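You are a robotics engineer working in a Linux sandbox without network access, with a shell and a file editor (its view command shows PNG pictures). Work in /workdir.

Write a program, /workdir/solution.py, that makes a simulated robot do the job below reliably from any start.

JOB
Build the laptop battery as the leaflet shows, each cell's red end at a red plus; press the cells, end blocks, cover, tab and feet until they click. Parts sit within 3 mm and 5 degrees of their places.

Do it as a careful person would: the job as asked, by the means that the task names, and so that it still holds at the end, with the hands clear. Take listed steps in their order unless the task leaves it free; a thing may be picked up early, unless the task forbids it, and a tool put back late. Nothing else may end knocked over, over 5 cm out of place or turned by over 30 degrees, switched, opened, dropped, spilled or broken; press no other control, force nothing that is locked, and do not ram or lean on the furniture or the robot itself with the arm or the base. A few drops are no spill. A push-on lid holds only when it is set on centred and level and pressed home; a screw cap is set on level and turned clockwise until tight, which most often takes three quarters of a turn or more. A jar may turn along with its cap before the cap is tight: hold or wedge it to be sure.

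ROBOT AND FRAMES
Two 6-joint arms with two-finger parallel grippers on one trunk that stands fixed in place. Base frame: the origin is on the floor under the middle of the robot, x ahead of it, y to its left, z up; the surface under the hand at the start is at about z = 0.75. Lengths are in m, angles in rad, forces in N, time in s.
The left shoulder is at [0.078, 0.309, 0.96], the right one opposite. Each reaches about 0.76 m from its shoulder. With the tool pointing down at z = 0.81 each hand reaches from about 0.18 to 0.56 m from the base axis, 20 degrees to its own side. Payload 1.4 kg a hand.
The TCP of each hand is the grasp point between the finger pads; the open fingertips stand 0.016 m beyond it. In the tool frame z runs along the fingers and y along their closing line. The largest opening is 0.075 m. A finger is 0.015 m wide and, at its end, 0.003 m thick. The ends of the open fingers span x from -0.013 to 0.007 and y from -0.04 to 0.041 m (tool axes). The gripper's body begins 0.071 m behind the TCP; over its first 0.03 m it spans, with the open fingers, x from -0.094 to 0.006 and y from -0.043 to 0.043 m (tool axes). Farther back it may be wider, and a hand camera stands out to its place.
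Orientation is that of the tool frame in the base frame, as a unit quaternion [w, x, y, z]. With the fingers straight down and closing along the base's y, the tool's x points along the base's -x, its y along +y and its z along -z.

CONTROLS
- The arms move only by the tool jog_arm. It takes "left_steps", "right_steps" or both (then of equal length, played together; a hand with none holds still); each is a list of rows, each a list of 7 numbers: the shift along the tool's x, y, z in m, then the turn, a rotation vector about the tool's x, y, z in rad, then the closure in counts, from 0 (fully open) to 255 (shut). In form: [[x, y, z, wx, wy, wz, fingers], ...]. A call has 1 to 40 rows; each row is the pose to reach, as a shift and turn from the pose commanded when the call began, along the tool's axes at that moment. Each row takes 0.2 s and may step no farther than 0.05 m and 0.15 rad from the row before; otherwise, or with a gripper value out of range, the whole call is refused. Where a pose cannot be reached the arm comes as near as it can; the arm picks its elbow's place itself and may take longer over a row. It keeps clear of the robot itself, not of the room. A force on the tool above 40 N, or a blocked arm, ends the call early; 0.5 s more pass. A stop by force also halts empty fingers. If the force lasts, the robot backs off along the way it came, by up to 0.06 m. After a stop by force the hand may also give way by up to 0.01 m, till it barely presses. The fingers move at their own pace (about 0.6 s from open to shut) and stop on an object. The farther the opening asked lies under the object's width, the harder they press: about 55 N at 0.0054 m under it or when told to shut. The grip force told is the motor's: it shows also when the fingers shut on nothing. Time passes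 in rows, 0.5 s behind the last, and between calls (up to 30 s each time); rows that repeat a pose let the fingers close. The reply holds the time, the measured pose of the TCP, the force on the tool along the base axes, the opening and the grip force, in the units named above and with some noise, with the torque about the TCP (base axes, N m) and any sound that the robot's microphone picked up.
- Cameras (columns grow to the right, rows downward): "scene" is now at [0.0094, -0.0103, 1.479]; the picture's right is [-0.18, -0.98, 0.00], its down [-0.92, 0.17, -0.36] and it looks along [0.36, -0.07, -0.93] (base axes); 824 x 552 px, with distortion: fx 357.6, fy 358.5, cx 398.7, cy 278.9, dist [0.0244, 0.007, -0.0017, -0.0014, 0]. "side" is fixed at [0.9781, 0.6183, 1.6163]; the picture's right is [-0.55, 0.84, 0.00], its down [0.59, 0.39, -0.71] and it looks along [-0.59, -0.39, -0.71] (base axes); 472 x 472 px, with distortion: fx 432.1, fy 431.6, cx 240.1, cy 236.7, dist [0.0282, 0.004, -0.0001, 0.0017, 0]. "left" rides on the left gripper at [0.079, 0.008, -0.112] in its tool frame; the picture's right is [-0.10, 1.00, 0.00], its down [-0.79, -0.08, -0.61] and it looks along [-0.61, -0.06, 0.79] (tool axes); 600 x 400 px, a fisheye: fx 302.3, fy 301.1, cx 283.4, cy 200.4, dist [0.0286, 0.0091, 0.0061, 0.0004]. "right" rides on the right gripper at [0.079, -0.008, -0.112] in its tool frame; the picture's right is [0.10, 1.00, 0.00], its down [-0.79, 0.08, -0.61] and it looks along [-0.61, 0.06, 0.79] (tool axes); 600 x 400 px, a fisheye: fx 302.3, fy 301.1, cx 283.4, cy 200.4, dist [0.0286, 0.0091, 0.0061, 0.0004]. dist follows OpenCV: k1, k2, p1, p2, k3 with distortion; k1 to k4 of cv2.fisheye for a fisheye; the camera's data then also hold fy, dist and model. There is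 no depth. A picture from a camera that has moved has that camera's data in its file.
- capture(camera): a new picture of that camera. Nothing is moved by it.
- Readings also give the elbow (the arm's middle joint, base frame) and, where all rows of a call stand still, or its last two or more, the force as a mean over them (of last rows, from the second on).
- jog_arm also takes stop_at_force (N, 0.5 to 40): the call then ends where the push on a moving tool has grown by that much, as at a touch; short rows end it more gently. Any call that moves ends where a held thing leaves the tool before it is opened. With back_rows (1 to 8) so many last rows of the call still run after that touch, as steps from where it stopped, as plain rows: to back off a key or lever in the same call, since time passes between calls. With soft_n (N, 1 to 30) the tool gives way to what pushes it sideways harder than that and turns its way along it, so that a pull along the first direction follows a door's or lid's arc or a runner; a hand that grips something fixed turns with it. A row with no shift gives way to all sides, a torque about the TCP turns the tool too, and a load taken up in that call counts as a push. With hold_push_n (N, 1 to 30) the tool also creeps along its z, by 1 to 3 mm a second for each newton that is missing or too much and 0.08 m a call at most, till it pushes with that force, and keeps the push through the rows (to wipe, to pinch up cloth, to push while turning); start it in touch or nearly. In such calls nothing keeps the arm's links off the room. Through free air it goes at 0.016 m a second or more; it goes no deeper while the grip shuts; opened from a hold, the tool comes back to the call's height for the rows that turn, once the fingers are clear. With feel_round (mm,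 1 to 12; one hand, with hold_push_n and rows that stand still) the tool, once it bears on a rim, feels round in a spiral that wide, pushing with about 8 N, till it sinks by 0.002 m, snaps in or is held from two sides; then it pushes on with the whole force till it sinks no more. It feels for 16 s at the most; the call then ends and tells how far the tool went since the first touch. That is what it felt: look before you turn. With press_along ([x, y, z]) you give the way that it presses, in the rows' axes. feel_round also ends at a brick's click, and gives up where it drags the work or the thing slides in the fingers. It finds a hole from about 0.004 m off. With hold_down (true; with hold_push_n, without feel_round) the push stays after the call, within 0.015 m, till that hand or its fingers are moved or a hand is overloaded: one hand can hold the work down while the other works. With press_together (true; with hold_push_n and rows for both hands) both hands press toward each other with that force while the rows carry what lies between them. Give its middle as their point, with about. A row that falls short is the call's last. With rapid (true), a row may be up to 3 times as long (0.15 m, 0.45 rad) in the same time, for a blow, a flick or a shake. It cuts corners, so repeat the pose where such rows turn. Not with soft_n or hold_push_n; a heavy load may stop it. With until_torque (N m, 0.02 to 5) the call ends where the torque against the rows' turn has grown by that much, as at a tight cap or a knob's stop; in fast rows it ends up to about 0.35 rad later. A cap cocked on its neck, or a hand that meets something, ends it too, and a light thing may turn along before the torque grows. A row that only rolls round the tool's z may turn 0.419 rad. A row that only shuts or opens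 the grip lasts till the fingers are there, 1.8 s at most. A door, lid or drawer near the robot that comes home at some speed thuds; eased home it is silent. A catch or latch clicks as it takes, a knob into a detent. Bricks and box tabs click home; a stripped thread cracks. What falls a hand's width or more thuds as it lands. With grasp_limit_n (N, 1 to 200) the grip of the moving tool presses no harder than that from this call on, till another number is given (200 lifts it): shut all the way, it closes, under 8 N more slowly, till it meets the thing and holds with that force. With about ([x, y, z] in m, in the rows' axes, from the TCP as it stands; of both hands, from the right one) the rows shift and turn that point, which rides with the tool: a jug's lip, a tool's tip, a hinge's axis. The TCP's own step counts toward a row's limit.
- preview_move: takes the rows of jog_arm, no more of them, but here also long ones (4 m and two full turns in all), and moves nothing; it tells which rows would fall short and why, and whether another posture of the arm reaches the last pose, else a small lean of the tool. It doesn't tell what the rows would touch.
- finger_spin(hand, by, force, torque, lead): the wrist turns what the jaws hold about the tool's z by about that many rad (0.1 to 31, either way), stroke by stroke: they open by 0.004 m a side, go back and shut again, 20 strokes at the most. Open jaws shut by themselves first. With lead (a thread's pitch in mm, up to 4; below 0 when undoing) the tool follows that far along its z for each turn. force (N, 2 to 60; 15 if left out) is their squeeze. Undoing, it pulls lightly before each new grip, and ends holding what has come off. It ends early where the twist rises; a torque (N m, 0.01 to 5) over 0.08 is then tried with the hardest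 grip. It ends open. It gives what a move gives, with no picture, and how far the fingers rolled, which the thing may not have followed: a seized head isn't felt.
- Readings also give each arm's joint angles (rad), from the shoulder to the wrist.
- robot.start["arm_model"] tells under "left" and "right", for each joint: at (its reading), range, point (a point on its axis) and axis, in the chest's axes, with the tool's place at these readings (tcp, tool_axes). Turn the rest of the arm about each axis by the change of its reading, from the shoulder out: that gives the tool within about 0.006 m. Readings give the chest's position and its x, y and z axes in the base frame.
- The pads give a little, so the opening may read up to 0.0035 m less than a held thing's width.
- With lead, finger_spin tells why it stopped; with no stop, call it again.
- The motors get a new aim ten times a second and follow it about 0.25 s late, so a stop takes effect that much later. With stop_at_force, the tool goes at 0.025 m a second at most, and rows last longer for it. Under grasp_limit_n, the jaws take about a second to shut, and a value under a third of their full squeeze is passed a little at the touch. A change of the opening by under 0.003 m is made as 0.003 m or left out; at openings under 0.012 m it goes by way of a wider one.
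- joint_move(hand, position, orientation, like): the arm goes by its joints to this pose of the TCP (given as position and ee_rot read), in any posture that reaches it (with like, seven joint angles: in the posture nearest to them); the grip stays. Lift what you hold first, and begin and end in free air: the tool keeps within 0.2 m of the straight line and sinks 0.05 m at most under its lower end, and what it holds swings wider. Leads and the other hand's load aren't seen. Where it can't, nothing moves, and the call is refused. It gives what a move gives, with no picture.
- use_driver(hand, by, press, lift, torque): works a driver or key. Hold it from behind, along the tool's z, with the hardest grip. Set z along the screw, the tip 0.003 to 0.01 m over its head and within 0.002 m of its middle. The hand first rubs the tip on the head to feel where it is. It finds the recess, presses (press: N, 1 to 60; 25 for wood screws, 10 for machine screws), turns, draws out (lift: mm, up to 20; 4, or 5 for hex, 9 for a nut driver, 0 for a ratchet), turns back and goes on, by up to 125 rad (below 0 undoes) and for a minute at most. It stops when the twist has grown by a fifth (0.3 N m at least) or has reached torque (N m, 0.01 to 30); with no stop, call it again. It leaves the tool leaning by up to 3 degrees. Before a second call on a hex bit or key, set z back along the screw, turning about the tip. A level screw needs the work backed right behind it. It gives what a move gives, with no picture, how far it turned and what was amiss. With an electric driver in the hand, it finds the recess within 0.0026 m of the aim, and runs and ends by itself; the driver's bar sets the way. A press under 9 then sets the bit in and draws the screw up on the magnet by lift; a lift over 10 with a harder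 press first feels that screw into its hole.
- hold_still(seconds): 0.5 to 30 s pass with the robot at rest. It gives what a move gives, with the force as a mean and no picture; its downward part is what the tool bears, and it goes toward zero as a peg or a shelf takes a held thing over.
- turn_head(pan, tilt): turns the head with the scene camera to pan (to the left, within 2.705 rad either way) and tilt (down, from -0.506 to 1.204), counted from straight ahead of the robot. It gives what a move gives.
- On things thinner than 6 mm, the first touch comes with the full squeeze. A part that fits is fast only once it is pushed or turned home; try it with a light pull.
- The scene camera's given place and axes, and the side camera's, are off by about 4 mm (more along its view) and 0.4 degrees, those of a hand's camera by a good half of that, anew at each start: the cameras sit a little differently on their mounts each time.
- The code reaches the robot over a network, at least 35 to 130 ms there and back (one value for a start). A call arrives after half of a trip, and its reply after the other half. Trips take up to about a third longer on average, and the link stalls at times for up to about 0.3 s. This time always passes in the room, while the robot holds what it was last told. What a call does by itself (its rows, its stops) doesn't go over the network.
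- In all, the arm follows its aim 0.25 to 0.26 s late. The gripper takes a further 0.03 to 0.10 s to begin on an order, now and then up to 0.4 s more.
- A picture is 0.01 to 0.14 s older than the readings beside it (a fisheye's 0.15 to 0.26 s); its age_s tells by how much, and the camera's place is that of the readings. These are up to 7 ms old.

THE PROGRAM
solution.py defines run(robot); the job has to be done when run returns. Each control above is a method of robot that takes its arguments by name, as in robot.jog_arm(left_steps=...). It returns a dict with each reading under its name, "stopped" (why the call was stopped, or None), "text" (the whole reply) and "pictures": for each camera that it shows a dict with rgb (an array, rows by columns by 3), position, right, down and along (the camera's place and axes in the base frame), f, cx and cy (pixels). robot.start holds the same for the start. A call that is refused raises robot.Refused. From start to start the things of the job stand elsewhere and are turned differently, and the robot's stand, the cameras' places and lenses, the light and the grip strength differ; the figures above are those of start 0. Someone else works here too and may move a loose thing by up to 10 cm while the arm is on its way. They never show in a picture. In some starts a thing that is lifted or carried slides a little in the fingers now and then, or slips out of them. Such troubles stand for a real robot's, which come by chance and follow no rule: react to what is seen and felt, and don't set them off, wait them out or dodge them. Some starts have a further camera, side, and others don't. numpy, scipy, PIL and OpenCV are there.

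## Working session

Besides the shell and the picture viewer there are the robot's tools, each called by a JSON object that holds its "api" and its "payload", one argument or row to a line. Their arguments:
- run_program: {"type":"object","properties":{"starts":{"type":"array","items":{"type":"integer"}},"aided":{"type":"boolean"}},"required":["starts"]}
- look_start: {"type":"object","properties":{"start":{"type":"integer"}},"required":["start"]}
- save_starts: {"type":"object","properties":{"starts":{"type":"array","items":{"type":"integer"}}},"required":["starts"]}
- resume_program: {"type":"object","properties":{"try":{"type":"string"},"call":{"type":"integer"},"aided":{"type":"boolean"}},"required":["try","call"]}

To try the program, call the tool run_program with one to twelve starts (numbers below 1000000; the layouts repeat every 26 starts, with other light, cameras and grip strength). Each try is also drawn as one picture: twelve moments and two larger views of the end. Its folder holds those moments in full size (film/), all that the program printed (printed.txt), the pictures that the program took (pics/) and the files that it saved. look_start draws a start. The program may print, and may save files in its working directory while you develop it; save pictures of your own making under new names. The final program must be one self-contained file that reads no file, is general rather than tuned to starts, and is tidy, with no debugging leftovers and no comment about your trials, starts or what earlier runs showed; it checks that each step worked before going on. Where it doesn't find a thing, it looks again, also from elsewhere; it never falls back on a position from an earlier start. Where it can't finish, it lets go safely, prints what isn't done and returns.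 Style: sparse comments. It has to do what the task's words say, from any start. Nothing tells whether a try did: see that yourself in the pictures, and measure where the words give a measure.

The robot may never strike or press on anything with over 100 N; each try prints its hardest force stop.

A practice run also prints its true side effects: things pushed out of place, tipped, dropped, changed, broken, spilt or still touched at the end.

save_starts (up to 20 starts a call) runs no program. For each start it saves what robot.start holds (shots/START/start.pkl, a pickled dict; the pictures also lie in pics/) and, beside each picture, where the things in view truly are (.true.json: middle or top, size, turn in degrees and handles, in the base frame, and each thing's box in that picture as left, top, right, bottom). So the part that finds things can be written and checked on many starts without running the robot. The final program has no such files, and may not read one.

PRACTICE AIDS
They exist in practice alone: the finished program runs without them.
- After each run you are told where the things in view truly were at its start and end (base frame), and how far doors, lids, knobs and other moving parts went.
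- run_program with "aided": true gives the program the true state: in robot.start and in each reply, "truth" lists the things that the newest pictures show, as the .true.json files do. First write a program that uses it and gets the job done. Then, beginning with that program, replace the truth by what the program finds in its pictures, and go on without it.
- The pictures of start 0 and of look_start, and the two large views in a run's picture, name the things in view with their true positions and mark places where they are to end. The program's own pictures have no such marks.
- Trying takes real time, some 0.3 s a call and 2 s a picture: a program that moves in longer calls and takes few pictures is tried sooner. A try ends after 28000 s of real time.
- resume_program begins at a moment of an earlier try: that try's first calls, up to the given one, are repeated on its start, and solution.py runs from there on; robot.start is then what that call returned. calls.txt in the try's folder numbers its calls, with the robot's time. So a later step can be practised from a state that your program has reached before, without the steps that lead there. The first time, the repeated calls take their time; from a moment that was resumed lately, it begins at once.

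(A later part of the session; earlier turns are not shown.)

```bash
cd /workdir && cat src/60_arm.py
```

```text
# ---------------------------------------------------------------- the arms

STIFFNESS = np.array([80.0, 80, 80, 10, 10, 10])
DRAG, DRAG_PER_LOAD = np.array([7, 8, 7, 10, 11.5, 12.5]) / 1000, np.array([0, 1.8, 1.3, 6, 6, 0]) / 1000
DROOP, LATE_ROWS = np.array([0, 4.5, 3.5, -1, 0, 0]) / 1000, np.array([0, 0, 0, 0.6, 0.6, 0.6])
OPEN, PAD_GIVE, GOOD_FIT = 75.0, 0.7, 0.3


class Trouble(Exception):
    """A step did not go as planned."""


def weight_torques(chain, q):
    T, points, axes = chain.frames(q)
    middles = np.array([points[0], points[1:3].mean(0), points[2:4].mean(0), points[3:5].mean(0),
                        *apply(T, [(-44, 0, -140), (-25, 0, -88)])])
    weights = np.array([0, 1.3, 1.0, 0.45, 0.35, 0.58]) * 9.81e-3
    moments = np.array([weights[j:] @ (middles[j:] - points[j]) for j in range(6)])
    return moments[:, 0] * axes[:, 1] - moments[:, 1] * axes[:, 0]


def lever(start, end):
    """Turns a step of a rigid thing at one point into its step at another."""
    L = np.eye(6)
    L[:3, 3:] = np.cross(end - start, np.eye(3))
    return L


def way_out(T):
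    """The direction nearest to straight up in which open fingers slide off a part."""
    closing = T[..., :3, 1]
    return unit(EZ - closing * closing[..., 2:])


def strain(q):
    """How awkward a posture is: a stretched arm aims badly. Infinite where it is out of range."""
    room = np.minimum(q - JOINT_LOW, JOINT_HIGH - q)
    cost = 6 * np.maximum(1.1 - q[..., 2], 0) ** 2 + np.sum(np.maximum(0.4 - room, 0), -1)
    return np.where(np.all(room > (0.1, 0.1, 0.22, 0.1, 0.1, 0.1), -1), cost, np.inf)


class Calibration:
    """A Kalman filter for how the true tool pose follows from the joint readings.

    Its rows of six: the arm's stand, joint zeros, sag, backlash, the tool's seat, and two passing errors.
    """
    PRIOR = np.array([[11, 11, 4, 0.008, 0.008, 0.01], [0.016, 0.016, 0.016, 0.035, 0.035, 0.055],
                      [0, 0.0004, 0.001, 0.003, 0.003, 0], [0.001, 0, 0, 0.0015, 0.0015, 0.0015],
                      [0.6, 0.4, 0.6, 0.004, 0.004, 0.004]])
    PASSING = np.array([[0.002, 0.001, 0.001, 0.002, 0.002, 0.004], [0.4, 0.4, 0.4, 0.001, 0.001, 0.001]])

    def __init__(self, chain, bench_pose):
        self.chain, self.stand = chain, inv(bench_pose) @ pose(chain.root)
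        self.x = np.zeros((7, 6))
        self.x[2:4] = np.array([[0, 0.8, 0.5, 9, 3, 0], [2, 0, 0, 1, 1, 3]]) / 1000
        self.P = np.diag(np.vstack([self.PRIOR, self.PASSING]).ravel() ** 2)

    @property
    def base(self):
        return nudged(self.stand, self.x[0]) @ pose(-self.chain.root)

    @property
    def seat(self):
        return nudged(np.eye(4), self.x[4] + self.x[6])

    def factors(self, q, heading):
        load = weight_torques(self.chain, q)
        return np.array([np.ones(6), load, np.tanh(load / 0.03 - 2 * heading), np.zeros(6), np.ones(6)])

    def bend(self, q, heading):
        return np.sum(self.x[1:6] * self.factors(q, heading), 0)

    def tool(self, q, heading):
        return self.base @ self.chain.forward(q + self.bend(q, heading)) @ self.seat

    def rough_joints(self, T):
        return self.chain.inverse(inv(self.base) @ T @ inv(self.seat)) - self.x[1]

    def joints(self, T, heading):
        q = self.rough_joints(T)
        return q + self.x[1] - self.bend(q, heading) if np.all(np.isfinite(q)) else q

    def sensitivity(self, q, heading):
        T = self.tool(q, heading)
        by_joint = np.kron(np.eye(2), self.stand[:3, :3]) @ self.chain.jacobian(q + self.x[1])
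        blocks = [lever(self.stand[:3, 3], T[:3, 3])] + [by_joint * f for f in self.factors(q, heading)]
        blocks[4] = np.kron(np.eye(2), T[:3, :3])
        return np.hstack(blocks + [blocks[4]])

    def doubt(self):
        """Allows for the mat having been shifted."""
        self.P[:6, :6] += spread((5, 5, 0), (0, 0, 1))

    def fade(self, keep):
        """Lets the passing errors decay to this share."""
        scale = np.r_[np.ones(30), np.full(12, keep)]
        self.x[5:] *= keep
        self.P = self.P * np.outer(scale, scale)
        self.P += np.diag(np.r_[self.PRIOR.ravel() * 0.02, self.PASSING.ravel()] ** 2) * (1 - keep ** 2)


class Arm:
    """Moves one hand in the work frame, leading each joint by what its friction holds back."""

    def __init__(self, robot, side):
        self.robot, self.side, self.chain = robot, side, Chain(side)
        self.calibration, self.heard = None, []
        self.heading, self.trim = np.zeros(6), np.zeros((3, 6))
        self.take(robot.start)
        self.command, self.in_step, self.seen_at = self.q, False, self.q
        self.opening, self.load, self.hold, self.parked = OPEN, None, None, True
        self.parking = self.chain.inverse(pose((200, -430 * self.chain.sign, 960)) @ turned(EY, np.pi))
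        self.ready = np.r_[0.1 * self.chain.sign, self.parking[1:]]
        self.mount = inv(self.read_pose) @ told_pose(robot.start["pictures"][side])

    def take(self, reply):
        w, x, y, z = reply[self.side + "_ee_rot"]
        self.read_pose = pose(np.array(reply[self.side + "_position"]) * 1000, Rotation.from_quat([x, y, z, w]).as_matrix())
        q = self.chain.joints(reply[self.side + "_joint angles"])
        J = self.chain.jacobian(q)[:3]
        miss = self.read_pose[:3, 3] - self.chain.forward(q)[:3, 3]
        self.q = q + J.T @ np.linalg.solve(J @ J.T + 1e4 * np.eye(3), miss)
        self.width = reply[self.side + "_grip_width"] * 1000
        self.force = np.array(reply[self.side + "_ft_force"])
        self.reply = reply
        self.heard += [line for line in reply.get("text", "").splitlines() if line.startswith("heard")]

    @property
    def tool(self):
        return self.calibration.tool(self.q, self.heading)

    def joints_for(self, T, heading=None):
        q = self.calibration.joints(T, self.heading if heading is None else heading)
        if not np.all((q > JOINT_LOW) & (q < JOINT_HIGH)):
            raise Trouble(f"the {self.side} hand cannot reach")
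        return q

    def strain_at(self, T):
        room = self.chain.room(inv(self.calibration.base) @ T)
        return np.where(room > 12, strain(self.calibration.rough_joints(T)) + np.maximum(25 - room, 0) / 8, np.inf)

    def pointing(self, point, in_tool, twist=0.0, lean=0.0):
        """The pose that puts a point of the tool on a point, leaning out little more than asked, and its cost."""
        x, y, _ = point - self.calibration.stand[:3, 3]
        leans = np.arange(lean, 43, 2) * DEG
        poses = np.array([pose(point, EZ * np.arctan2(y, x)) @ turned(EY, np.pi - a) for a in leans])
        poses = poses @ turned(EZ, twist * DEG) @ pose(-np.array(in_tool))
        costs = self.strain_at(poses) + 2 * leans
        costs[[LEAFLET.distance(apply(T, hand_outline(OPEN))).min() < 10 for T in poses]] = np.inf
        return poses[costs.argmin()], costs.min()

    def lead(self, q, heading):
        drag = DRAG + DRAG_PER_LOAD * np.abs(weight_torques(self.chain, q))
        return heading * drag - DROOP + self.trim[heading.astype(int), range(6)]

    def swing(self, q):
        """A joint move, which also makes the commanded pose known."""
        T = self.chain.forward(q)
        self.take(self.robot.joint_move(hand=self.side, position=(T[:3, 3] / 1000).tolist(),
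                                        orientation=np.roll(Rotation.from_matrix(T[:3, :3]).as_quat(), 1).tolist()))
        self.command, self.in_step = q, not self.reply["stopped"]

    def send(self, commands, **options):
        """Plays joint commands, a row each, with more rows where a step is too long."""
        rows = [self.command]
        for q in np.clip(commands, JOINT_LOW, JOINT_HIGH):
            step = offset(self.chain.forward(q), self.chain.forward(rows[-1]))
            rows += list(np.linspace(rows[-1], q, 2 + int(max(norm(step[:3]) / 45, norm(step[3:]) / 0.14)))[1:])
        for first in range(1, len(rows), 40):
            back = inv(self.chain.forward(self.command))
            steps = [offset(back @ self.chain.forward(q), np.eye(4)) / (1000, 1000, 1000, 1, 1, 1) for q in rows[first:first + 40]]
            counts = float(np.clip(255 * (1 - self.opening / OPEN), 0, 255))
            self.take(self.robot.jog_arm(**{self.side + "_steps": [[*s.tolist(), counts] for s in steps]}, **options))
            self.command = rows[first:first + 40][-1]
            if self.reply["stopped"] or "out of reach" in self.reply["text"]:
                self.command, self.in_step = self.q, False
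                raise Trouble(f"the {self.side} arm stopped short: {self.reply['stopped'] or 'out of reach'}")

    def follow(self, legs, rest=2):
        """Goes through (joint readings, mm per row) legs and learns from where the last one ends."""
        commands, start, run = [], self.q, np.zeros(6)
        for end, pace in legs:
            step = offset(self.chain.forward(end), self.chain.forward(start))
            count = 1 + int(max(norm(step[:3]), 300 * norm(step[3:]), 300 * np.abs(end - start).max()) / pace)
            heading = np.where(np.abs(end - start) > 0.0015, np.sign(end - start), self.heading)
            run, self.heading = run * (heading == self.heading) + np.abs(end - start), heading
            commands += list(np.linspace(start + self.lead(start, heading), end + self.lead(end, heading), count + 1)[1:])
            start = end
        self.send(commands + commands[-1:] * rest)
        if rest > 1 and np.abs(start - self.q).max() > 0.06:
            self.command, self.in_step = self.q, False
            raise Trouble(f"the {self.side} arm did not arrive")
        if rest > 1 and pace < 10:
            self.trim[self.heading.astype(int), range(6)] += 0.25 * np.clip(start - self.q, -0.01, 0.01) * (run > 0.012)

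    def go(self, T, pace=40.0, rest=2):
        """A joint-space move that eases in over its last stretch."""
        end = self.joints_for(T)
        way = max(norm(T[:3, 3] - self.tool[:3, 3]), 300 * np.abs(end - self.q).max(), 1)
        legs = [(end + (self.q - end) * left / way, min(pace, fast)) for left, fast in ((32, 40), (12, 20)) if way > left + 3]
        self.follow(legs + [(end, min(pace, 4.5))], rest)

    def land(self, T):
        """Comes down to a pose, again if the joints stick too far from it."""
        for slack in (1.3, 1.6, 2.0, 3.0):
            self.go(T, 5)
            miss = offset(self.tool, T)
            note("landed", miss)
            if abs(miss[2]) < slack and norm(miss[:2]) < slack + 1:
                return
            self.back_off(12)
        raise Trouble(f"something is in the way of the {self.side} hand")

    def lowest(self, T):
        return apply(T, self.outline)[:, 2].min()

    @property
    def outline(self):
        held = [apply(self.hold, self.load.kind.hull.corners)] if self.load else []
        return np.vstack([hand_outline(max(self.width, self.opening)), *held])

    @property
    def held_solids(self):
        return moved(self.load.model, self.tool @ self.hold) if self.load else []

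    def cruise(self, end, height):
        """Rises to the height and swings to the joint angles, over what is low and round the leaflet."""
        if self.lowest(self.tool) < height - 6:
            self.follow([(self.joints_for(raised(self.tool, height - self.lowest(self.tool))), 20)], rest=0)
        outline, path = self.outline, np.linspace(self.q, end, 3 + int(np.abs(end - self.q).max() / 0.11))[1:-1]
        for q in path:
            for _ in range(50):
                points = apply(self.calibration.tool(q, self.heading), outline)
                if LEAFLET.distance(points).min() < 30:
                    q[0] -= 0.01
                elif points[:, 2].min() < height - 3 or min(clearance(points, LAPTOPS), self.chain.room(self.chain.forward(q))) < 14:
                    q[1] -= 0.01
                else:
                    break
        self.follow([(q, 42) for q in path] + [(end, 15)])

    def bear(self, legs, point):
        """Goes through (pose, force, rows) legs, bearing with that force on what a point of the tool touches."""
        commands, last = [], self.q
        for T, force, rows in legs:
            q = self.joints_for(T)
            heading = np.where(np.abs(q - last) > 0.002, np.sign(q - last), 0.0)
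            heading[1] = 1
            torques = force @ lever(T[:3, 3], apply(T, point))[:3] @ self.calibration.sensitivity(q, heading)[:, 6:12] / 1000
            start = commands[-1] if commands else self.q + self.lead(q, heading)
            end = q + self.lead(q, heading) + (1 / STIFFNESS + self.calibration.x[2]) * torques
            commands += [*np.linspace(start, end, rows + 1)[1:-1] + (q - last) / rows * LATE_ROWS, end]
            last, self.heading = q, np.where(heading != 0, heading, self.heading)
        self.send(commands)

    def back_off(self, distance=25.0):
        self.follow([(self.joints_for(pose(distance * way_out(self.tool)) @ self.tool), 12)], rest=1)

    def regain_step(self):
        """After a stop the commanded pose is unknown: rises into free air and sets it anew."""
        for attempt in range(4):
            if self.in_step:
                return
            with contextlib.suppress(Trouble):
                if self.lowest(self.tool) < 50:
                    self.send([self.joints_for(raised(self.tool, 30))] * 2)
            with contextlib.suppress(self.robot.Refused):
                self.swing(self.q + (self.parking - self.q) * attempt / 3)

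    def grip(self, opening, **options):
        self.opening = opening
        self.send([self.command] * 2, **options)

    def picture(self):
        view = View(self.robot.capture(camera=self.side)["pictures"][self.side], self.mount)
        view.hide(hand_solids(self.width)[:5], 3)
        self.calibration.fade(0.9 * np.exp(-norm(self.q - self.seen_at) / 0.3))
        self.seen_at, view.T = self.q, self.tool @ self.mount
        return view

    def fit_mount(self, view):
        """Finds where the camera sits from the outline of the fingers."""
        bare = copy.copy(view)
        bare.T, bare.hidden = self.mount, np.zeros_like(view.hidden)
        backdrop = box(both(2000), both(2000), (300, 310), MAT)
        fit = align(bare, finger_solids(self.width), np.eye(4), spread(1.5, 0.2), [backdrop], 2.5)
        return inv(fit.T) @ self.mount

    def register(self, view, body, others):
        """Fits a body to the picture and shares the correction between the body and the calibration."""
        filter_ = self.calibration
        H = lever(self.tool[:3, 3], body.T[:3, 3]) @ filter_.sensitivity(self.q, self.heading)
        S = H @ filter_.P @ H.T + body.cov + spread(0.12, 0.04)
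        fit = align(view, body.model, body.T, S, others, 4.0)
        if fit.score > GOOD_FIT:
            gain = np.linalg.inv(S)
            pull, learnt = gain @ offset(fit.T, body.T), gain @ (S - fit.cov) @ gain
            filter_.x -= (filter_.P @ H.T @ pull).reshape(-1, 6)
            filter_.P -= filter_.P @ H.T @ learnt @ H @ filter_.P
            body.T, body.cov = nudged(body.T, body.cov @ pull), body.cov - body.cov @ learnt @ body.cov
            view.T = self.tool @ self.mount
        return fit
```

```bash
cd /workdir && cat src/70_plan.py
```

```text
# ---------------------------------------------------------------- planning the grasps

class Seat:
    """A part's place in the battery and how it is eased into it.

    It rests `proud` above its place until it clicks. Each slide is an (x, y) offset from which the
    part is dragged to its place, and the height of its sole meanwhile, just under the rim.
    """

    def __init__(self, name, kind, middle, proud, slides):
        self.name, self.kind, self.T, self.proud, self.slides = name, kind, pose(middle), proud, slides
        self.clicks = kind not in (BOARD, CUTOUT)
        self.most_cant = 27 if kind is CELL else 0 if self.clicks else 12
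        self.dip = -5.0 if kind is COVER else 5.0 if kind in (CELL, BOARD) else 2.2
        self.drag = 4.5 if kind in (GAUGE, BLOCK) else 3.0
        self.signs = [(1, 1), (1, -1)] * 2 if kind in (GAUGE, BLOCK) else [(1, 1), (-1, -1), (-1, 1), (1, -1)]
        self.slack = (3, 5) if kind is CELL else (2, 2)
        turns = (1, 6, 1.5) if kind is CELL else np.degrees(np.minimum(2.5 / kind.size[[1, 0, 0]], 0.1))
        self.doubt = spread((1.5, 1.5, proud / 2 + 0.7), turns)
        self.ways = [self.T] if kind in (CELL, COVER) else [self.T, self.T @ turned(EZ, np.pi)]


COVER_TOP = COVER_RAISE + COVER_HEIGHT
SEATS = [Seat("gauge", GAUGE, (-115.45, 0, 12.5), 1.5, [((2.5, 0), 12), ((0, 2.5), 8.5)]),
         Seat("contact block", BLOCK, (115.45, 0, 12.5), 1.5, [((-2.5, 0), 12), ((0, 2.5), 8.5)]),
         *(Seat(f"cell {i + 1}", CELL, (x, y, 12), 7, [((2.2, 0), 12.5)]) for i, (x, y) in enumerate(BAYS)),
         Seat("board", BOARD, (-30, 0, 12), 3, [((3, 1.5), 10.4)]),
         Seat("cutout", CUTOUT, (68, 0, 12), 3, [((2.5, 1.5), 9.9)]),
         Seat("cover", COVER, (0, 0, COVER_TOP - COVER_HEIGHT / 2), 1.5, [((2, 0), 13)]),
         *(Seat(name, kind, (x, y, COVER_TOP + kind.size[2] / 2), 1.4, [((2, 2), COVER_TOP + 0.9)])
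           for name, kind, (x, y, _, _) in zip(("left foot", "right foot", "tab"), (FOOT, FOOT, TAB), CLIPS))]

# How far the fingertips stay above a part's underside when they close along its x or y.
TIP_HEIGHTS = {GAUGE: {0: 9.5, 1: 6.5}, BLOCK: {0: 9.5, 1: 6.5}, CELL: {0: 4.8, 1: 5.3}, BOARD: {1: 12}, CUTOUT: {0: 11.5, 1: 12},
               COVER: {1: 4.0}, FOOT: {0: 3.5, 1: 3.5}, TAB: {0: 3.2, 1: 3.2}}
PICK_GAP = 10.0
HAND_SLACK = 0.05 * np.maximum(norm(HAND_POINTS - FINGER_TIP * EZ) - 8, 0)


def hand_clearances(poses, widths, solids, enough=5.0):
    """How close the hand comes to the solids in each pose; its far parts are given more room."""
    if len(poses) > 800:
        return np.concatenate([hand_clearances(poses[i:i + 800], widths[i:i + 800], solids) for i in range(0, len(poses), 800)])
    points = (hand_outline(widths) @ poses[:, :3, :3].transpose(0, 2, 1) + poses[:, None, :3, 3]).reshape(-1, 3)
    order = np.argsort(points[:, 2])
    points, least = points[order], np.full(len(poses), enough)
    for solid in solids:
        low, high = solid.corners.min(0) - 12, solid.corners.max(0) + 12
        x, y, _ = points[:np.searchsorted(points[:, 2], high[2])].T
        near = np.flatnonzero((x > low[0]) & (x < high[0]) & (y > low[1]) & (y < high[1]))
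        trial, point = np.divmod(order[near], len(HAND_POINTS))
        np.minimum.at(least, trial, solid.distance(points[near]) - HAND_SLACK[point])
    return least


class Grasps:
    """Tool poses in a part's frame from which it can be set down turned by `lying`.

    Each also comes canted, one finger lower than the other: a cell does not mind, and a block rocks a little.
    """
    CANTS = np.array([0, -6, 6, -12, 12, -19, 19, -27, 27, -35, 35, -43, 43])

    def __init__(self, kind, lying=np.eye(4), rolling=False, lift=0.0):
        size, found = np.abs(lying[:3, :3]) @ kind.size, []
        heights = TIP_HEIGHTS[kind] if lying[2, 2] > 0.5 else {axis: max(size[2] - 9, 3) for axis in (0, 1) if size[axis] < 60}
        for axis, sign in itertools.product(heights if rolling or kind is not CELL else [1], (1, -1)):
            closing, along, length = sign * np.eye(3)[axis], np.eye(3)[1 - axis], size[1 - axis]
            shifts = np.array([0, -0.5, 0.5, -1, 1]) * (0.4 * length - 12) if length > 50 else [0]
            cants = np.array([turned(along, cant * DEG) for cant in self.CANTS])
            for lean, shift in itertools.product(np.arange(-72, 73, 4) if rolling else np.arange(-44, 45, 4), shifts):
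                R = pose(turn=closing * lean * DEG)[:3, :3] @ np.c_[np.cross(EZ, closing), closing, -EZ]
                if rolling and abs(lean) > 29:
                    height = max(size[2] / 2 - 5, 3)
                    tips = along * (shift - np.sign(R[:, 2] @ along) * max(3 + 6 * abs(R[:, 0] @ along) - length / 2, 0))
                else:
                    height = min(heights[axis], size[2] - 5.5)
                    tips = along * (shift - R[:, 0] @ along * 6 * np.clip(-lean / 45, -1, 1))
                tips += EZ * (height - size[2] / 2 + 6 * abs(R[2, 0]))
                pivot = pose(EZ * height / 2 * (kind is not CELL))
                cost = 0.6 * (lean / 35) ** 2 + 8 * (shift / length) ** 2 + 0.3 * max(7 + height - size[2], 0) + 4 * (size[axis] > 60)
                found.append((inv(lying) @ pivot @ cants @ inv(pivot) @ pose(tips, R) @ pose(-(FINGER_TIP + lift) * EZ),
                              size[axis], cost + lift ** 2))
        self.kind, self.lying = kind, lying
        self.poses, self.widths, self.costs = (np.array(column) for column in zip(*found))

    def best(self, extra_costs, count):
        """The cheapest grasps once these costs are added."""
        few, costs = copy.copy(self), self.costs + extra_costs
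        few.chosen = np.argsort(costs)[:min(count, np.isfinite(costs).sum())]
        few.poses, few.widths, few.costs = self.poses[few.chosen], self.widths[few.chosen], costs[few.chosen]
        return few

    def only(self, i, extra_cost=0.0):
        return self.best(np.where(np.arange(len(self.costs)) == i, extra_cost, np.inf), 1)

    def rate(self, arm, places, most_cant, gap=PICK_GAP, fixed=(), loose=(), ample=2.5):
        """For each place of the part and each grasp the least cost, infinite if it is impossible, and the tool's pose."""
        cants = self.CANTS[np.abs(self.CANTS) <= most_cant]
        tools = np.array(places)[:, None, None] @ self.poses[:, :len(cants)]
        above = tools.copy()
        above[..., :3, 3] += 45 * way_out(tools)
        costs = np.maximum(arm.strain_at(tools), arm.strain_at(above)) + (cants / (25 if self.kind is CELL else 11)) ** 2
        for solids, least, ample in ((fixed, 0.0, ample), (loose, -4, 4)):
            possible = np.nonzero(np.isfinite(costs))
            if solids and len(possible[0]):
                room = hand_clearances(tools[possible], self.widths[possible[1]] + gap, solids)
                costs[possible] += np.where(room > least, 0.25 * np.maximum(ample - room, 0) ** 2, np.inf)
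        return costs.min(2), np.take_along_axis(tools, costs.argmin(2)[..., None, None, None], 2)[:, :, 0]


class Move:
    """One carry: the tool's poses at both ends and the part's pose in the tool. A final move ends at the seat."""

    def __init__(self, cost, arm, grasp, gap, take, leave, final):
        self.cost, self.arm, self.grasp, self.width, self.gap, self.final = cost, arm, grasp, grasp.widths[0], gap, final
        self.hold, self.take, self.leave = inv(grasp.poses[0, 0]), take, leave


def cheapest(moves):
    return min((move for move in moves if move and np.isfinite(move.cost)), key=lambda move: move.cost, default=None)


def with_up(axis):
    """The turn that lays a part down with one of its sides up."""
    return pose(turn=np.cross(axis, EZ) * np.pi / 2)


class Planner:
    """Finds the best way for a part to its seat: directly, or by way of free spots on the mat."""
    TIGHTNESS = ((0, PICK_GAP), (0, 6), (2, PICK_GAP), (2, 6), (3.5, 8))

    def __init__(self, scene, seat):
        self.arms, self.seat, self.kind, self.loose = scene.arms, seat, seat.kind, scene.loose
        self.fixed = scene.fixed + [box(both(900), both(900), (-300, TABLE))]
        self.targets = [scene.battery.T @ raised(T, seat.proud) for T in seat.ways]
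        self.at_seat = functools.cache(self.at_seat)

    def at_seat(self, arm, lift):
        grasps = Grasps(self.kind, lift=lift)
        return grasps, *grasps.rate(arm, self.targets, self.seat.most_cant, 8 * self.seat.clicks, self.fixed, ample=3.8 if self.kind is CELL else 2.5)

    def ease(self, part):
        """Ranks the parts that could fill the seat; one that lies astray on the battery comes first."""
        move = self.direct(part, 0, PICK_GAP)
        return (move.cost if move else 20) + 3 * part.detours - 100 * np.all(np.abs(part.place[:2]) < (140, 35))

    def direct(self, part, lift, gap):
        moves = []
        for arm in self.arms:
            every, seat_costs, leaves = self.at_seat(arm, lift)
            grasps = every.best(seat_costs.min(0), 200)
            if len(grasps.costs) and (self.kind is CELL or part.T[2, 2] > 0.4):
                (costs,), (takes,) = grasps.rate(arm, [part.T], 45, gap, self.fixed, self.loose())
                costs += grasps.costs + 0.5 * arm.parked
                i = costs.argmin()
                leave = leaves[seat_costs[:, grasps.chosen[i]].argmin(), grasps.chosen[i]]
                moves.append(Move(costs[i], arm, grasps.only(i), gap, takes[i], leave, True))
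        return cheapest(moves)

    def spots(self, part, lying):
        """Free poses on the mat and what it costs to go on from them. Cells go best on the rails, where they cannot roll."""
        half = np.abs(lying[:3, :3]) @ self.kind.size / 2
        grid = itertools.product(np.arange(-270, 271, 45), (-115, -55, -10), np.arange(0, 360, 30))
        spots = [(pose((x, y, half[2]), EZ * yaw * DEG) @ lying, 2.0 * (self.kind is CELL)) for x, y, yaw in grid]
        things = self.loose(part) + [solid for solid in self.fixed if solid.corners[:, 2].max() > 1]
        spots = [(T, cost) for T, cost in spots if clearance(apply(T, self.kind.points[::3]), things, 9) >= 9
                 and np.all(apply(T, 0.6 * self.kind.hull.corners) @ OUTWARD.T < MAT_EDGES - 8)]
        if self.kind is CELL:
            railed = [pose((x, y, half[2]), EZ * yaw) for x, y in RAILS for yaw in (0, np.pi)]
            spots += [(T, 0.0) for T in railed if clearance(apply(T, self.kind.points), self.loose(part), 12) >= 12]
        places, costs = np.array([T for T, _ in spots]).reshape(-1, 4, 4), np.array([cost for _, cost in spots])
        costs = costs + self.onward(places, lying, self.loose(part)) + norm(places[:, :3, 3] - part.place) / 500
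        return places, costs + 2.5 + 2 * part.detours

    def onward(self, places, lying, loose):
        upright = lying[2, 2] > 0.5
        least = (14.0 if upright else 28.0) + np.abs(places[:, 0, 3]) / 100
        for arm in self.arms:
            if upright:
                every, seat_costs, _ = self.at_seat(arm, 0)
                grasps = every.best(seat_costs.min(0), 30)
            else:
                every = Grasps(self.kind, rolling=True)
                grasps = every.best(np.where(np.abs(every.poses[:, 0, :3, 2] @ lying[2, :3] + 0.74) < 0.05, 8.0, np.inf), 12)
            least = np.minimum(least, np.min(grasps.rate(arm, places, 0, PICK_GAP, self.fixed, loose)[0] + grasps.costs, 1, initial=np.inf))
        return least

    def lyings(self, part):
        """How the part may be put down next: it can be rolled by a quarter turn at a time."""
        up = part.T[2, :3]
        if self.kind is CELL or up[2] > 0.6:
            return [np.eye(4)]
        axis = np.argmin(self.kind.size[:2]) if up[2] < -0.8 else np.argmax(np.abs(up[:2]))
        return [with_up(np.copysign(1, up[axis]) * np.eye(3)[axis])] + [np.eye(4)] * bool(up[2] > -0.5)

    def detour(self, part, lying, places, place_costs, lift, gap):
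        moves, every = [], Grasps(self.kind, lying, True, lift)
        for arm in self.arms if len(places) else []:
            (costs,), (takes,) = every.rate(arm, [part.T], 45, gap, self.fixed, self.loose())
            for i in every.best(costs, 30).chosen:
                grasp = every.only(i, costs[i] + 0.5 * arm.parked)
                if not cheapest(moves) or grasp.costs[0] + place_costs.min() < cheapest(moves).cost:
                    cost, leave = self.set_down(arm, grasp, places, place_costs, self.loose(part))
                    moves.append(Move(cost, arm, grasp, gap, takes[i], leave, False))
        return cheapest(moves)

    def set_down(self, arm, grasp, places, place_costs, loose):
        """The least cost with one grasp, and the tool's pose. The part may be let go on an edge, to fall flat."""
        closing, up = grasp.poses[0, 0, :3, 1], grasp.lying[2, :3]
        length, height = np.abs([np.cross(closing, up), up]) @ self.kind.size
        tilts = np.array([0, -0.17, 0.17, -0.35, 0.35, -0.55, 0.55]) * np.arctan2(length, height) if length < 50 else [0]
        targets = np.concatenate([raised(places @ turned(closing, a), (length * abs(np.sin(a)) - height * (1 - np.cos(a))) / 2
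                                         * (self.kind is not CELL)) for a in tilts])
        base = np.concatenate([place_costs + grasp.costs[0] + 8 * a ** 2 for a in tilts])
        lowest = np.min((targets @ grasp.poses[0, 0])[:, 2] @ np.c_[HAND_POINTS, np.ones(len(HAND_POINTS))].T - HAND_SLACK, 1)
        short = np.argsort(np.where(lowest > 0.5, base + grasp.rate(arm, targets, 0)[0][:, 0], np.inf))[:60]
        costs, leaves = grasp.rate(arm, targets[short], 0, PICK_GAP, self.fixed + loose)
        costs = costs[:, 0] + base[short]
        return costs.min(), leaves[costs.argmin(), 0]

    def aside(self, part, move):
        """The tool's pose at which to get rid of a part that is already in the hand."""
        places, costs = self.spots(part, move.grasp.lying)
        cost, leave = self.set_down(move.arm, move.grasp, places, costs, self.loose()) if len(places) else (np.inf, None)
        return leave if np.isfinite(cost) else move.take

    def move(self, part):
        """The cheapest next move; the fingers open less and reach less deep only where they have to."""
        best, stations = None, None
        for lift, gap in self.TIGHTNESS:
            best = cheapest([best, self.direct(part, lift, gap)])
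            if best and best.cost < 3.2 + 2 * part.detours + lift ** 2:
                break
            stations = stations or [(lying, *self.spots(part, lying)) for lying in self.lyings(part)]
            best = cheapest([best, *(self.detour(part, *station, lift, gap) for station in stations)])
        return best
```

```bash
cd /workdir && cat src/80_scene.py
```

```text
# ---------------------------------------------------------------- keeping track of the bench

SWEEP = [(x, y, 0) for x in (340, 220, 90, -40, -180, -300) for y in (50, -120)]


def sliding(shift, turn_deg):
    """The covariance of something that stays flat on its support."""
    return spread((shift, shift, shift / 20), (turn_deg / 20, turn_deg / 20, turn_deg))


class Scene:
    """What lies where, as the cameras show it. One arm works at a time while the other is parked."""

    def __init__(self, robot):
        self.robot, self.arms = robot, [Arm(robot, side) for side in ("right", "left")]
        self.table, *fittings = bench_solids()
        self.bench = Body(fittings, np.eye(4), np.zeros((6, 6)))
        self.battery = Body(shell_solids(), np.eye(4), sliding(0.5, 0.2))
        self.wanted, self.parts, self.doubts = [seat.kind for seat in SEATS], [], []

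    @property
    def fixed(self):
        return [self.table] + CLUTTER + self.bench.solids + self.battery.solids

    @property
    def landmarks(self):
        """The fixed things that could be mistaken for parts."""
        return [solid for solid in self.bench.solids if solid.colour == CREAM] + self.battery.solids + [LEAFLET]

    @property
    def free_height(self):
        return 14 + max(22, *(solid.corners[:, 2].max() for solid in self.battery.solids + self.loose()))

    def loose(self, but=None):
        return [part.hull for part in self.parts if part is not but]

    def park(self, but=None):
        for arm in self.arms:
            if arm is not but and not arm.parked:
                arm.cruise(arm.ready, self.free_height + 10)
                arm.swing(arm.parking)
                arm.parked = True

    def reach(self, arm, T):
        """Brings the tool to a pose from above."""
        self.park(arm)
        if arm.parked:
            arm.swing(arm.ready)
        arm.parked, rise = False, max(self.free_height - arm.lowest(T), 0)
        arm.cruise(arm.joints_for(raised(T, rise * (rise > 4))), self.free_height)
        if rise > 4:
            arm.go(T, 10)

    def head_view(self):
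        """The head camera's view, placed by the mat and the shell, and the work frame in the base frame."""
        self.park()
        picture = self.robot.capture(camera="scene")["pictures"]["scene"]
        view = View(picture, told_pose(picture))
        frame = find_mat(view)
        view.T = inv(frame) @ view.T
        fit = align(view, self.bench.model + self.battery.solids, np.eye(4), spread(6, (0.4, 0.4, 1.5)), [self.table])
        view.T, frame = inv(fit.T) @ view.T, frame @ fit.T
        view.hide([PLATFORM.moved(inv(frame))], 3)
        note("head view", fit.score, view=view)
        if fit.score < 0.2:
            raise Trouble("the mat is not in sight")
        return view, pose((*frame[:2, 3], MAT_HEIGHT), EZ * np.arctan2(frame[1, 0], frame[0, 0]))

    def get_bearings(self, pan):
        for arm in self.arms:
            arm.swing(arm.parking)
            arm.parked = True
        self.robot.turn_head(pan=pan, tilt=1.05)
        view, frame = self.head_view()
        self.parts = []
        self.adopt(Chart(view), self.wanted)
        for arm in self.arms:
            arm.calibration = Calibration(arm.chain, frame)
        for arm in self.arms[::-1]:
            view = self.calibrate(arm)
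        self.check_polarity(view)

    def calibrate(self, arm):
        self.park(arm)
        for i, (x, y, z, twist, lean) in enumerate(((170, -70, 85, 0, -10), (170, -50, 70, -55, 0), (110, -30, 65, 40, 10))):
            T, cost = arm.pointing(np.array([x * arm.chain.sign, y, z]), (0, 0, 0), twist * arm.chain.sign, lean)
            if np.isfinite(cost):
                self.reach(arm, T)
                view = self.look(arm, first=i == 0)
        return view

    def check_polarity(self, view):
        """Turns the plan round if the red pluses lie at the other end of the bays."""
        marks = apply(self.battery.T, [[(x + side, y, FLOOR) for x, y in BAYS] for side in (24, -24)])
        rgb, seen = view.sample(view.project(marks))
        plus, minus = np.sum(tone(rgb)[..., 1] * seen.all(0), 1)
        note("polarity", plus, minus, seen.all(0).sum())
        if minus > plus + 1:
            self.battery.T = self.battery.T @ turned(EZ, np.pi)

    def look(self, arm, first=False):
        """A hand camera's view; the bench and the battery in it correct the arm's calibration."""
        view = arm.picture()
        if first:
            arm.mount = arm.fit_mount(view)
            view.T = arm.tool @ arm.mount
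        before = arm.tool  # dbg
        rest = [self.table] + CLUTTER + self.loose() + arm.held_solids
        self.battery.cov = self.battery.cov + sliding(0.15, 0.05)
        for _ in range(2):
            fits = [arm.register(view, body, other.solids + rest) for body, other in itertools.permutations((self.bench, self.battery))]
            if max(fit.score for fit in fits) > GOOD_FIT or sum(fit.count for fit in fits) < 150:
                break
            arm.calibration.doubt()
        note("look", arm.side[0], *(f"{f.score:.2f}/{f.count}" for f in fits), offset(arm.tool, before), view=view)
        return view

    def aim(self, place, in_tool, twists=(0,), lean=0.0):
        """The arm that best puts a point of its tool on the place, and its pose."""
        options = [(arm, *arm.pointing(place, in_tool, twist, lean), twist) for arm in self.arms for twist in twists]
        arm, T, cost, _ = min(options, key=lambda option: option[2] + 0.6 * option[0].parked + abs(option[3]) / 150)
        if not np.isfinite(cost):
            raise Trouble("a place is out of reach")
        return arm, T

    def look_at(self, place, in_tool, twists=(0, -50, 50, -90, 90), lean=0.0):
        arm, T = self.aim(np.r_[max(place[0], -275), place[1:]], in_tool, twists, lean)
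        arm.opening = OPEN
        self.reach(arm, raised(T, max(self.free_height - arm.lowest(T), 0)))
        return self.look(arm)

    def doubted(self, kind, place):
        return any(kind is other and norm(place[:2] - there[:2]) < 12 for other, there in self.doubts)

    def adopt(self, chart, kinds):
        """Adds such parts as the chart shows; they may displace small pale guesses that no close look has borne out."""
        sure = [part.hull for part in self.parts if part.charts or part.kind in kinds or part.kind not in (FOOT, GAUGE)]
        for kind, T in find_parts(chart, kinds, self.landmarks + sure, self.doubted):
            self.parts.append(Part(kind, T))
            note("found", kind.name, T, truth=kind)

    def survey(self, view):
        """Lists the parts anew from the head camera's view, except those that lie on the battery."""
        self.parts, missing = [part for part in self.parts if self.on_battery(part)], list(self.wanted)
        for part in self.parts:
            missing.remove(part.kind)
        self.adopt(Chart(view), missing)

    def search(self, kind):
        """Looks for a part with the head camera, then with the hand cameras all over the bench."""
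        if sum(other is kind for other, _ in self.doubts) < 4:
            self.survey(self.head_view()[0])
        for place in SWEEP:
            if not self.count(kind):
                self.adopt(Chart(self.look_at(np.array(place), (-10, 0, 120))), [kind])
        if not self.count(kind):
            self.doubts = []
            raise Trouble(f"no {kind.name} is to be seen")

    def count(self, kind):
        return sum(part.kind is kind for part in self.parts)

    def on_battery(self, part, margin=-2):
        return clearance(apply(part.T, part.kind.points) * (1, 1, 0), [cuboid((*2 * SHELL_HALF, 50)).moved(self.battery.T)]) < margin

    def chart_of(self, part, view):
        chart = Chart(view)
        over_battery = self.on_battery(part, 8)
        apart = [other.hull for other in self.parts if other is not part and (other.charts or norm(other.place - part.place) > 12)]
        chart.leave_out(apart + ([] if over_battery else self.landmarks))
        return chart, over_battery

    def measure(self, part, view):
        """Finds how the part lies from this view and the earlier ones; forgets it if it is not there."""
        kind = part.kind
        chart, over_battery = self.chart_of(part, view)
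        part.charts.append(chart)
        fit = locate(kind, part.charts, part.place)
        if over_battery:
            fit = max((search_propped(kind, part.charts, T) for T in (fit.T, part.T)), key=lambda fit: fit.score)
        note("measure", kind.name, fit.score / fit.count, chart.shows(kind, fit.T), fit.T, truth=kind)
        if not (chart.shows(kind, fit.T) or over_battery and self.shows(chart, part, fit.T)):
            self.parts.remove(part)
            self.doubts.append((kind, part.place))
            self.adopt(chart, [kind])
            raise Trouble(f"the {kind.name} is not where it was")
        part.T = right_way_up(kind, part.charts, fit.T)
        lengthwise = np.r_[part.T[:3, 0] * kind.size[0] / 50, 0, 0, 0]
        self.refine(part, view, (spread(1.5, 3) if over_battery else spread((1, 1, 0.3), (1, 1, 2))) + np.outer(lengthwise, lengthwise))
        self.parts = [other for other in self.parts if other.charts or part.hull.distance(other.place[None])[0] > 0]

    def refine(self, part, view, cov):
        """Fits the part's edges near its pose, and tells whether it is there."""
        fit = align(view, part.model, part.T, cov, self.fixed + self.loose(part), 2.0)
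        there = fit.score > 0.38 or fit.score > 0.2 and self.shows(self.chart_of(part, view)[0], part, fit.T)
        note("refine", part.kind.name, f"{fit.score:.2f}/{fit.count}", there, fit.T, truth=part.kind)
        if there and plausible(offset(fit.T, part.T), cov):
            part.T = fit.T
        return there

    def shows(self, chart, part, T):
        """Whether the part shows at that pose, so far as nothing hides it."""
        sight = apply(T, part.kind.points) - chart.eye
        return chart.shows(part.kind, T, cast(self.fixed + self.loose(part), chart.eye, unit(sight))[0] > norm(sight) - 3)

    def inspect(self, part):
        """Measures a part from above, and from the side too unless it lies plainly flat."""
        for _ in range(2):
            part.charts, place = [], part.place
            self.measure(part, self.look_at(place, (35, 0, 60)))
            if norm(part.place - place) < 15:
                break
        if part.T[2, 2] < 0.99:
            self.measure(part, self.look_at(part.place, (0, 0, 55), (-45, 45)))

    def shell_astray(self, view, held=()):
        """The shell's pose if it rides on one of its brackets, else None."""
        rest = [self.table, *CLUTTER, *self.loose(), *held]
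        seen = align(view, self.bench.model, np.eye(4), spread(1, 0.3), self.battery.solids + rest, 4.0).T
        fit = align(view, self.battery.model, seen @ raised(self.battery.T, 2), spread((3, 4, 2), (5, 1.2, 2)),
                    moved(self.bench.model, seen) + rest, 4.0)
        T = inv(seen) @ fit.T
        note("shell", f"{fit.score:.2f}/{fit.count}", T)
        return T if fit.score > 0.35 and fit.count > 250 and T[2, 3] + np.abs(T[2, :2]) @ SHELL_HALF > 4 else None
```

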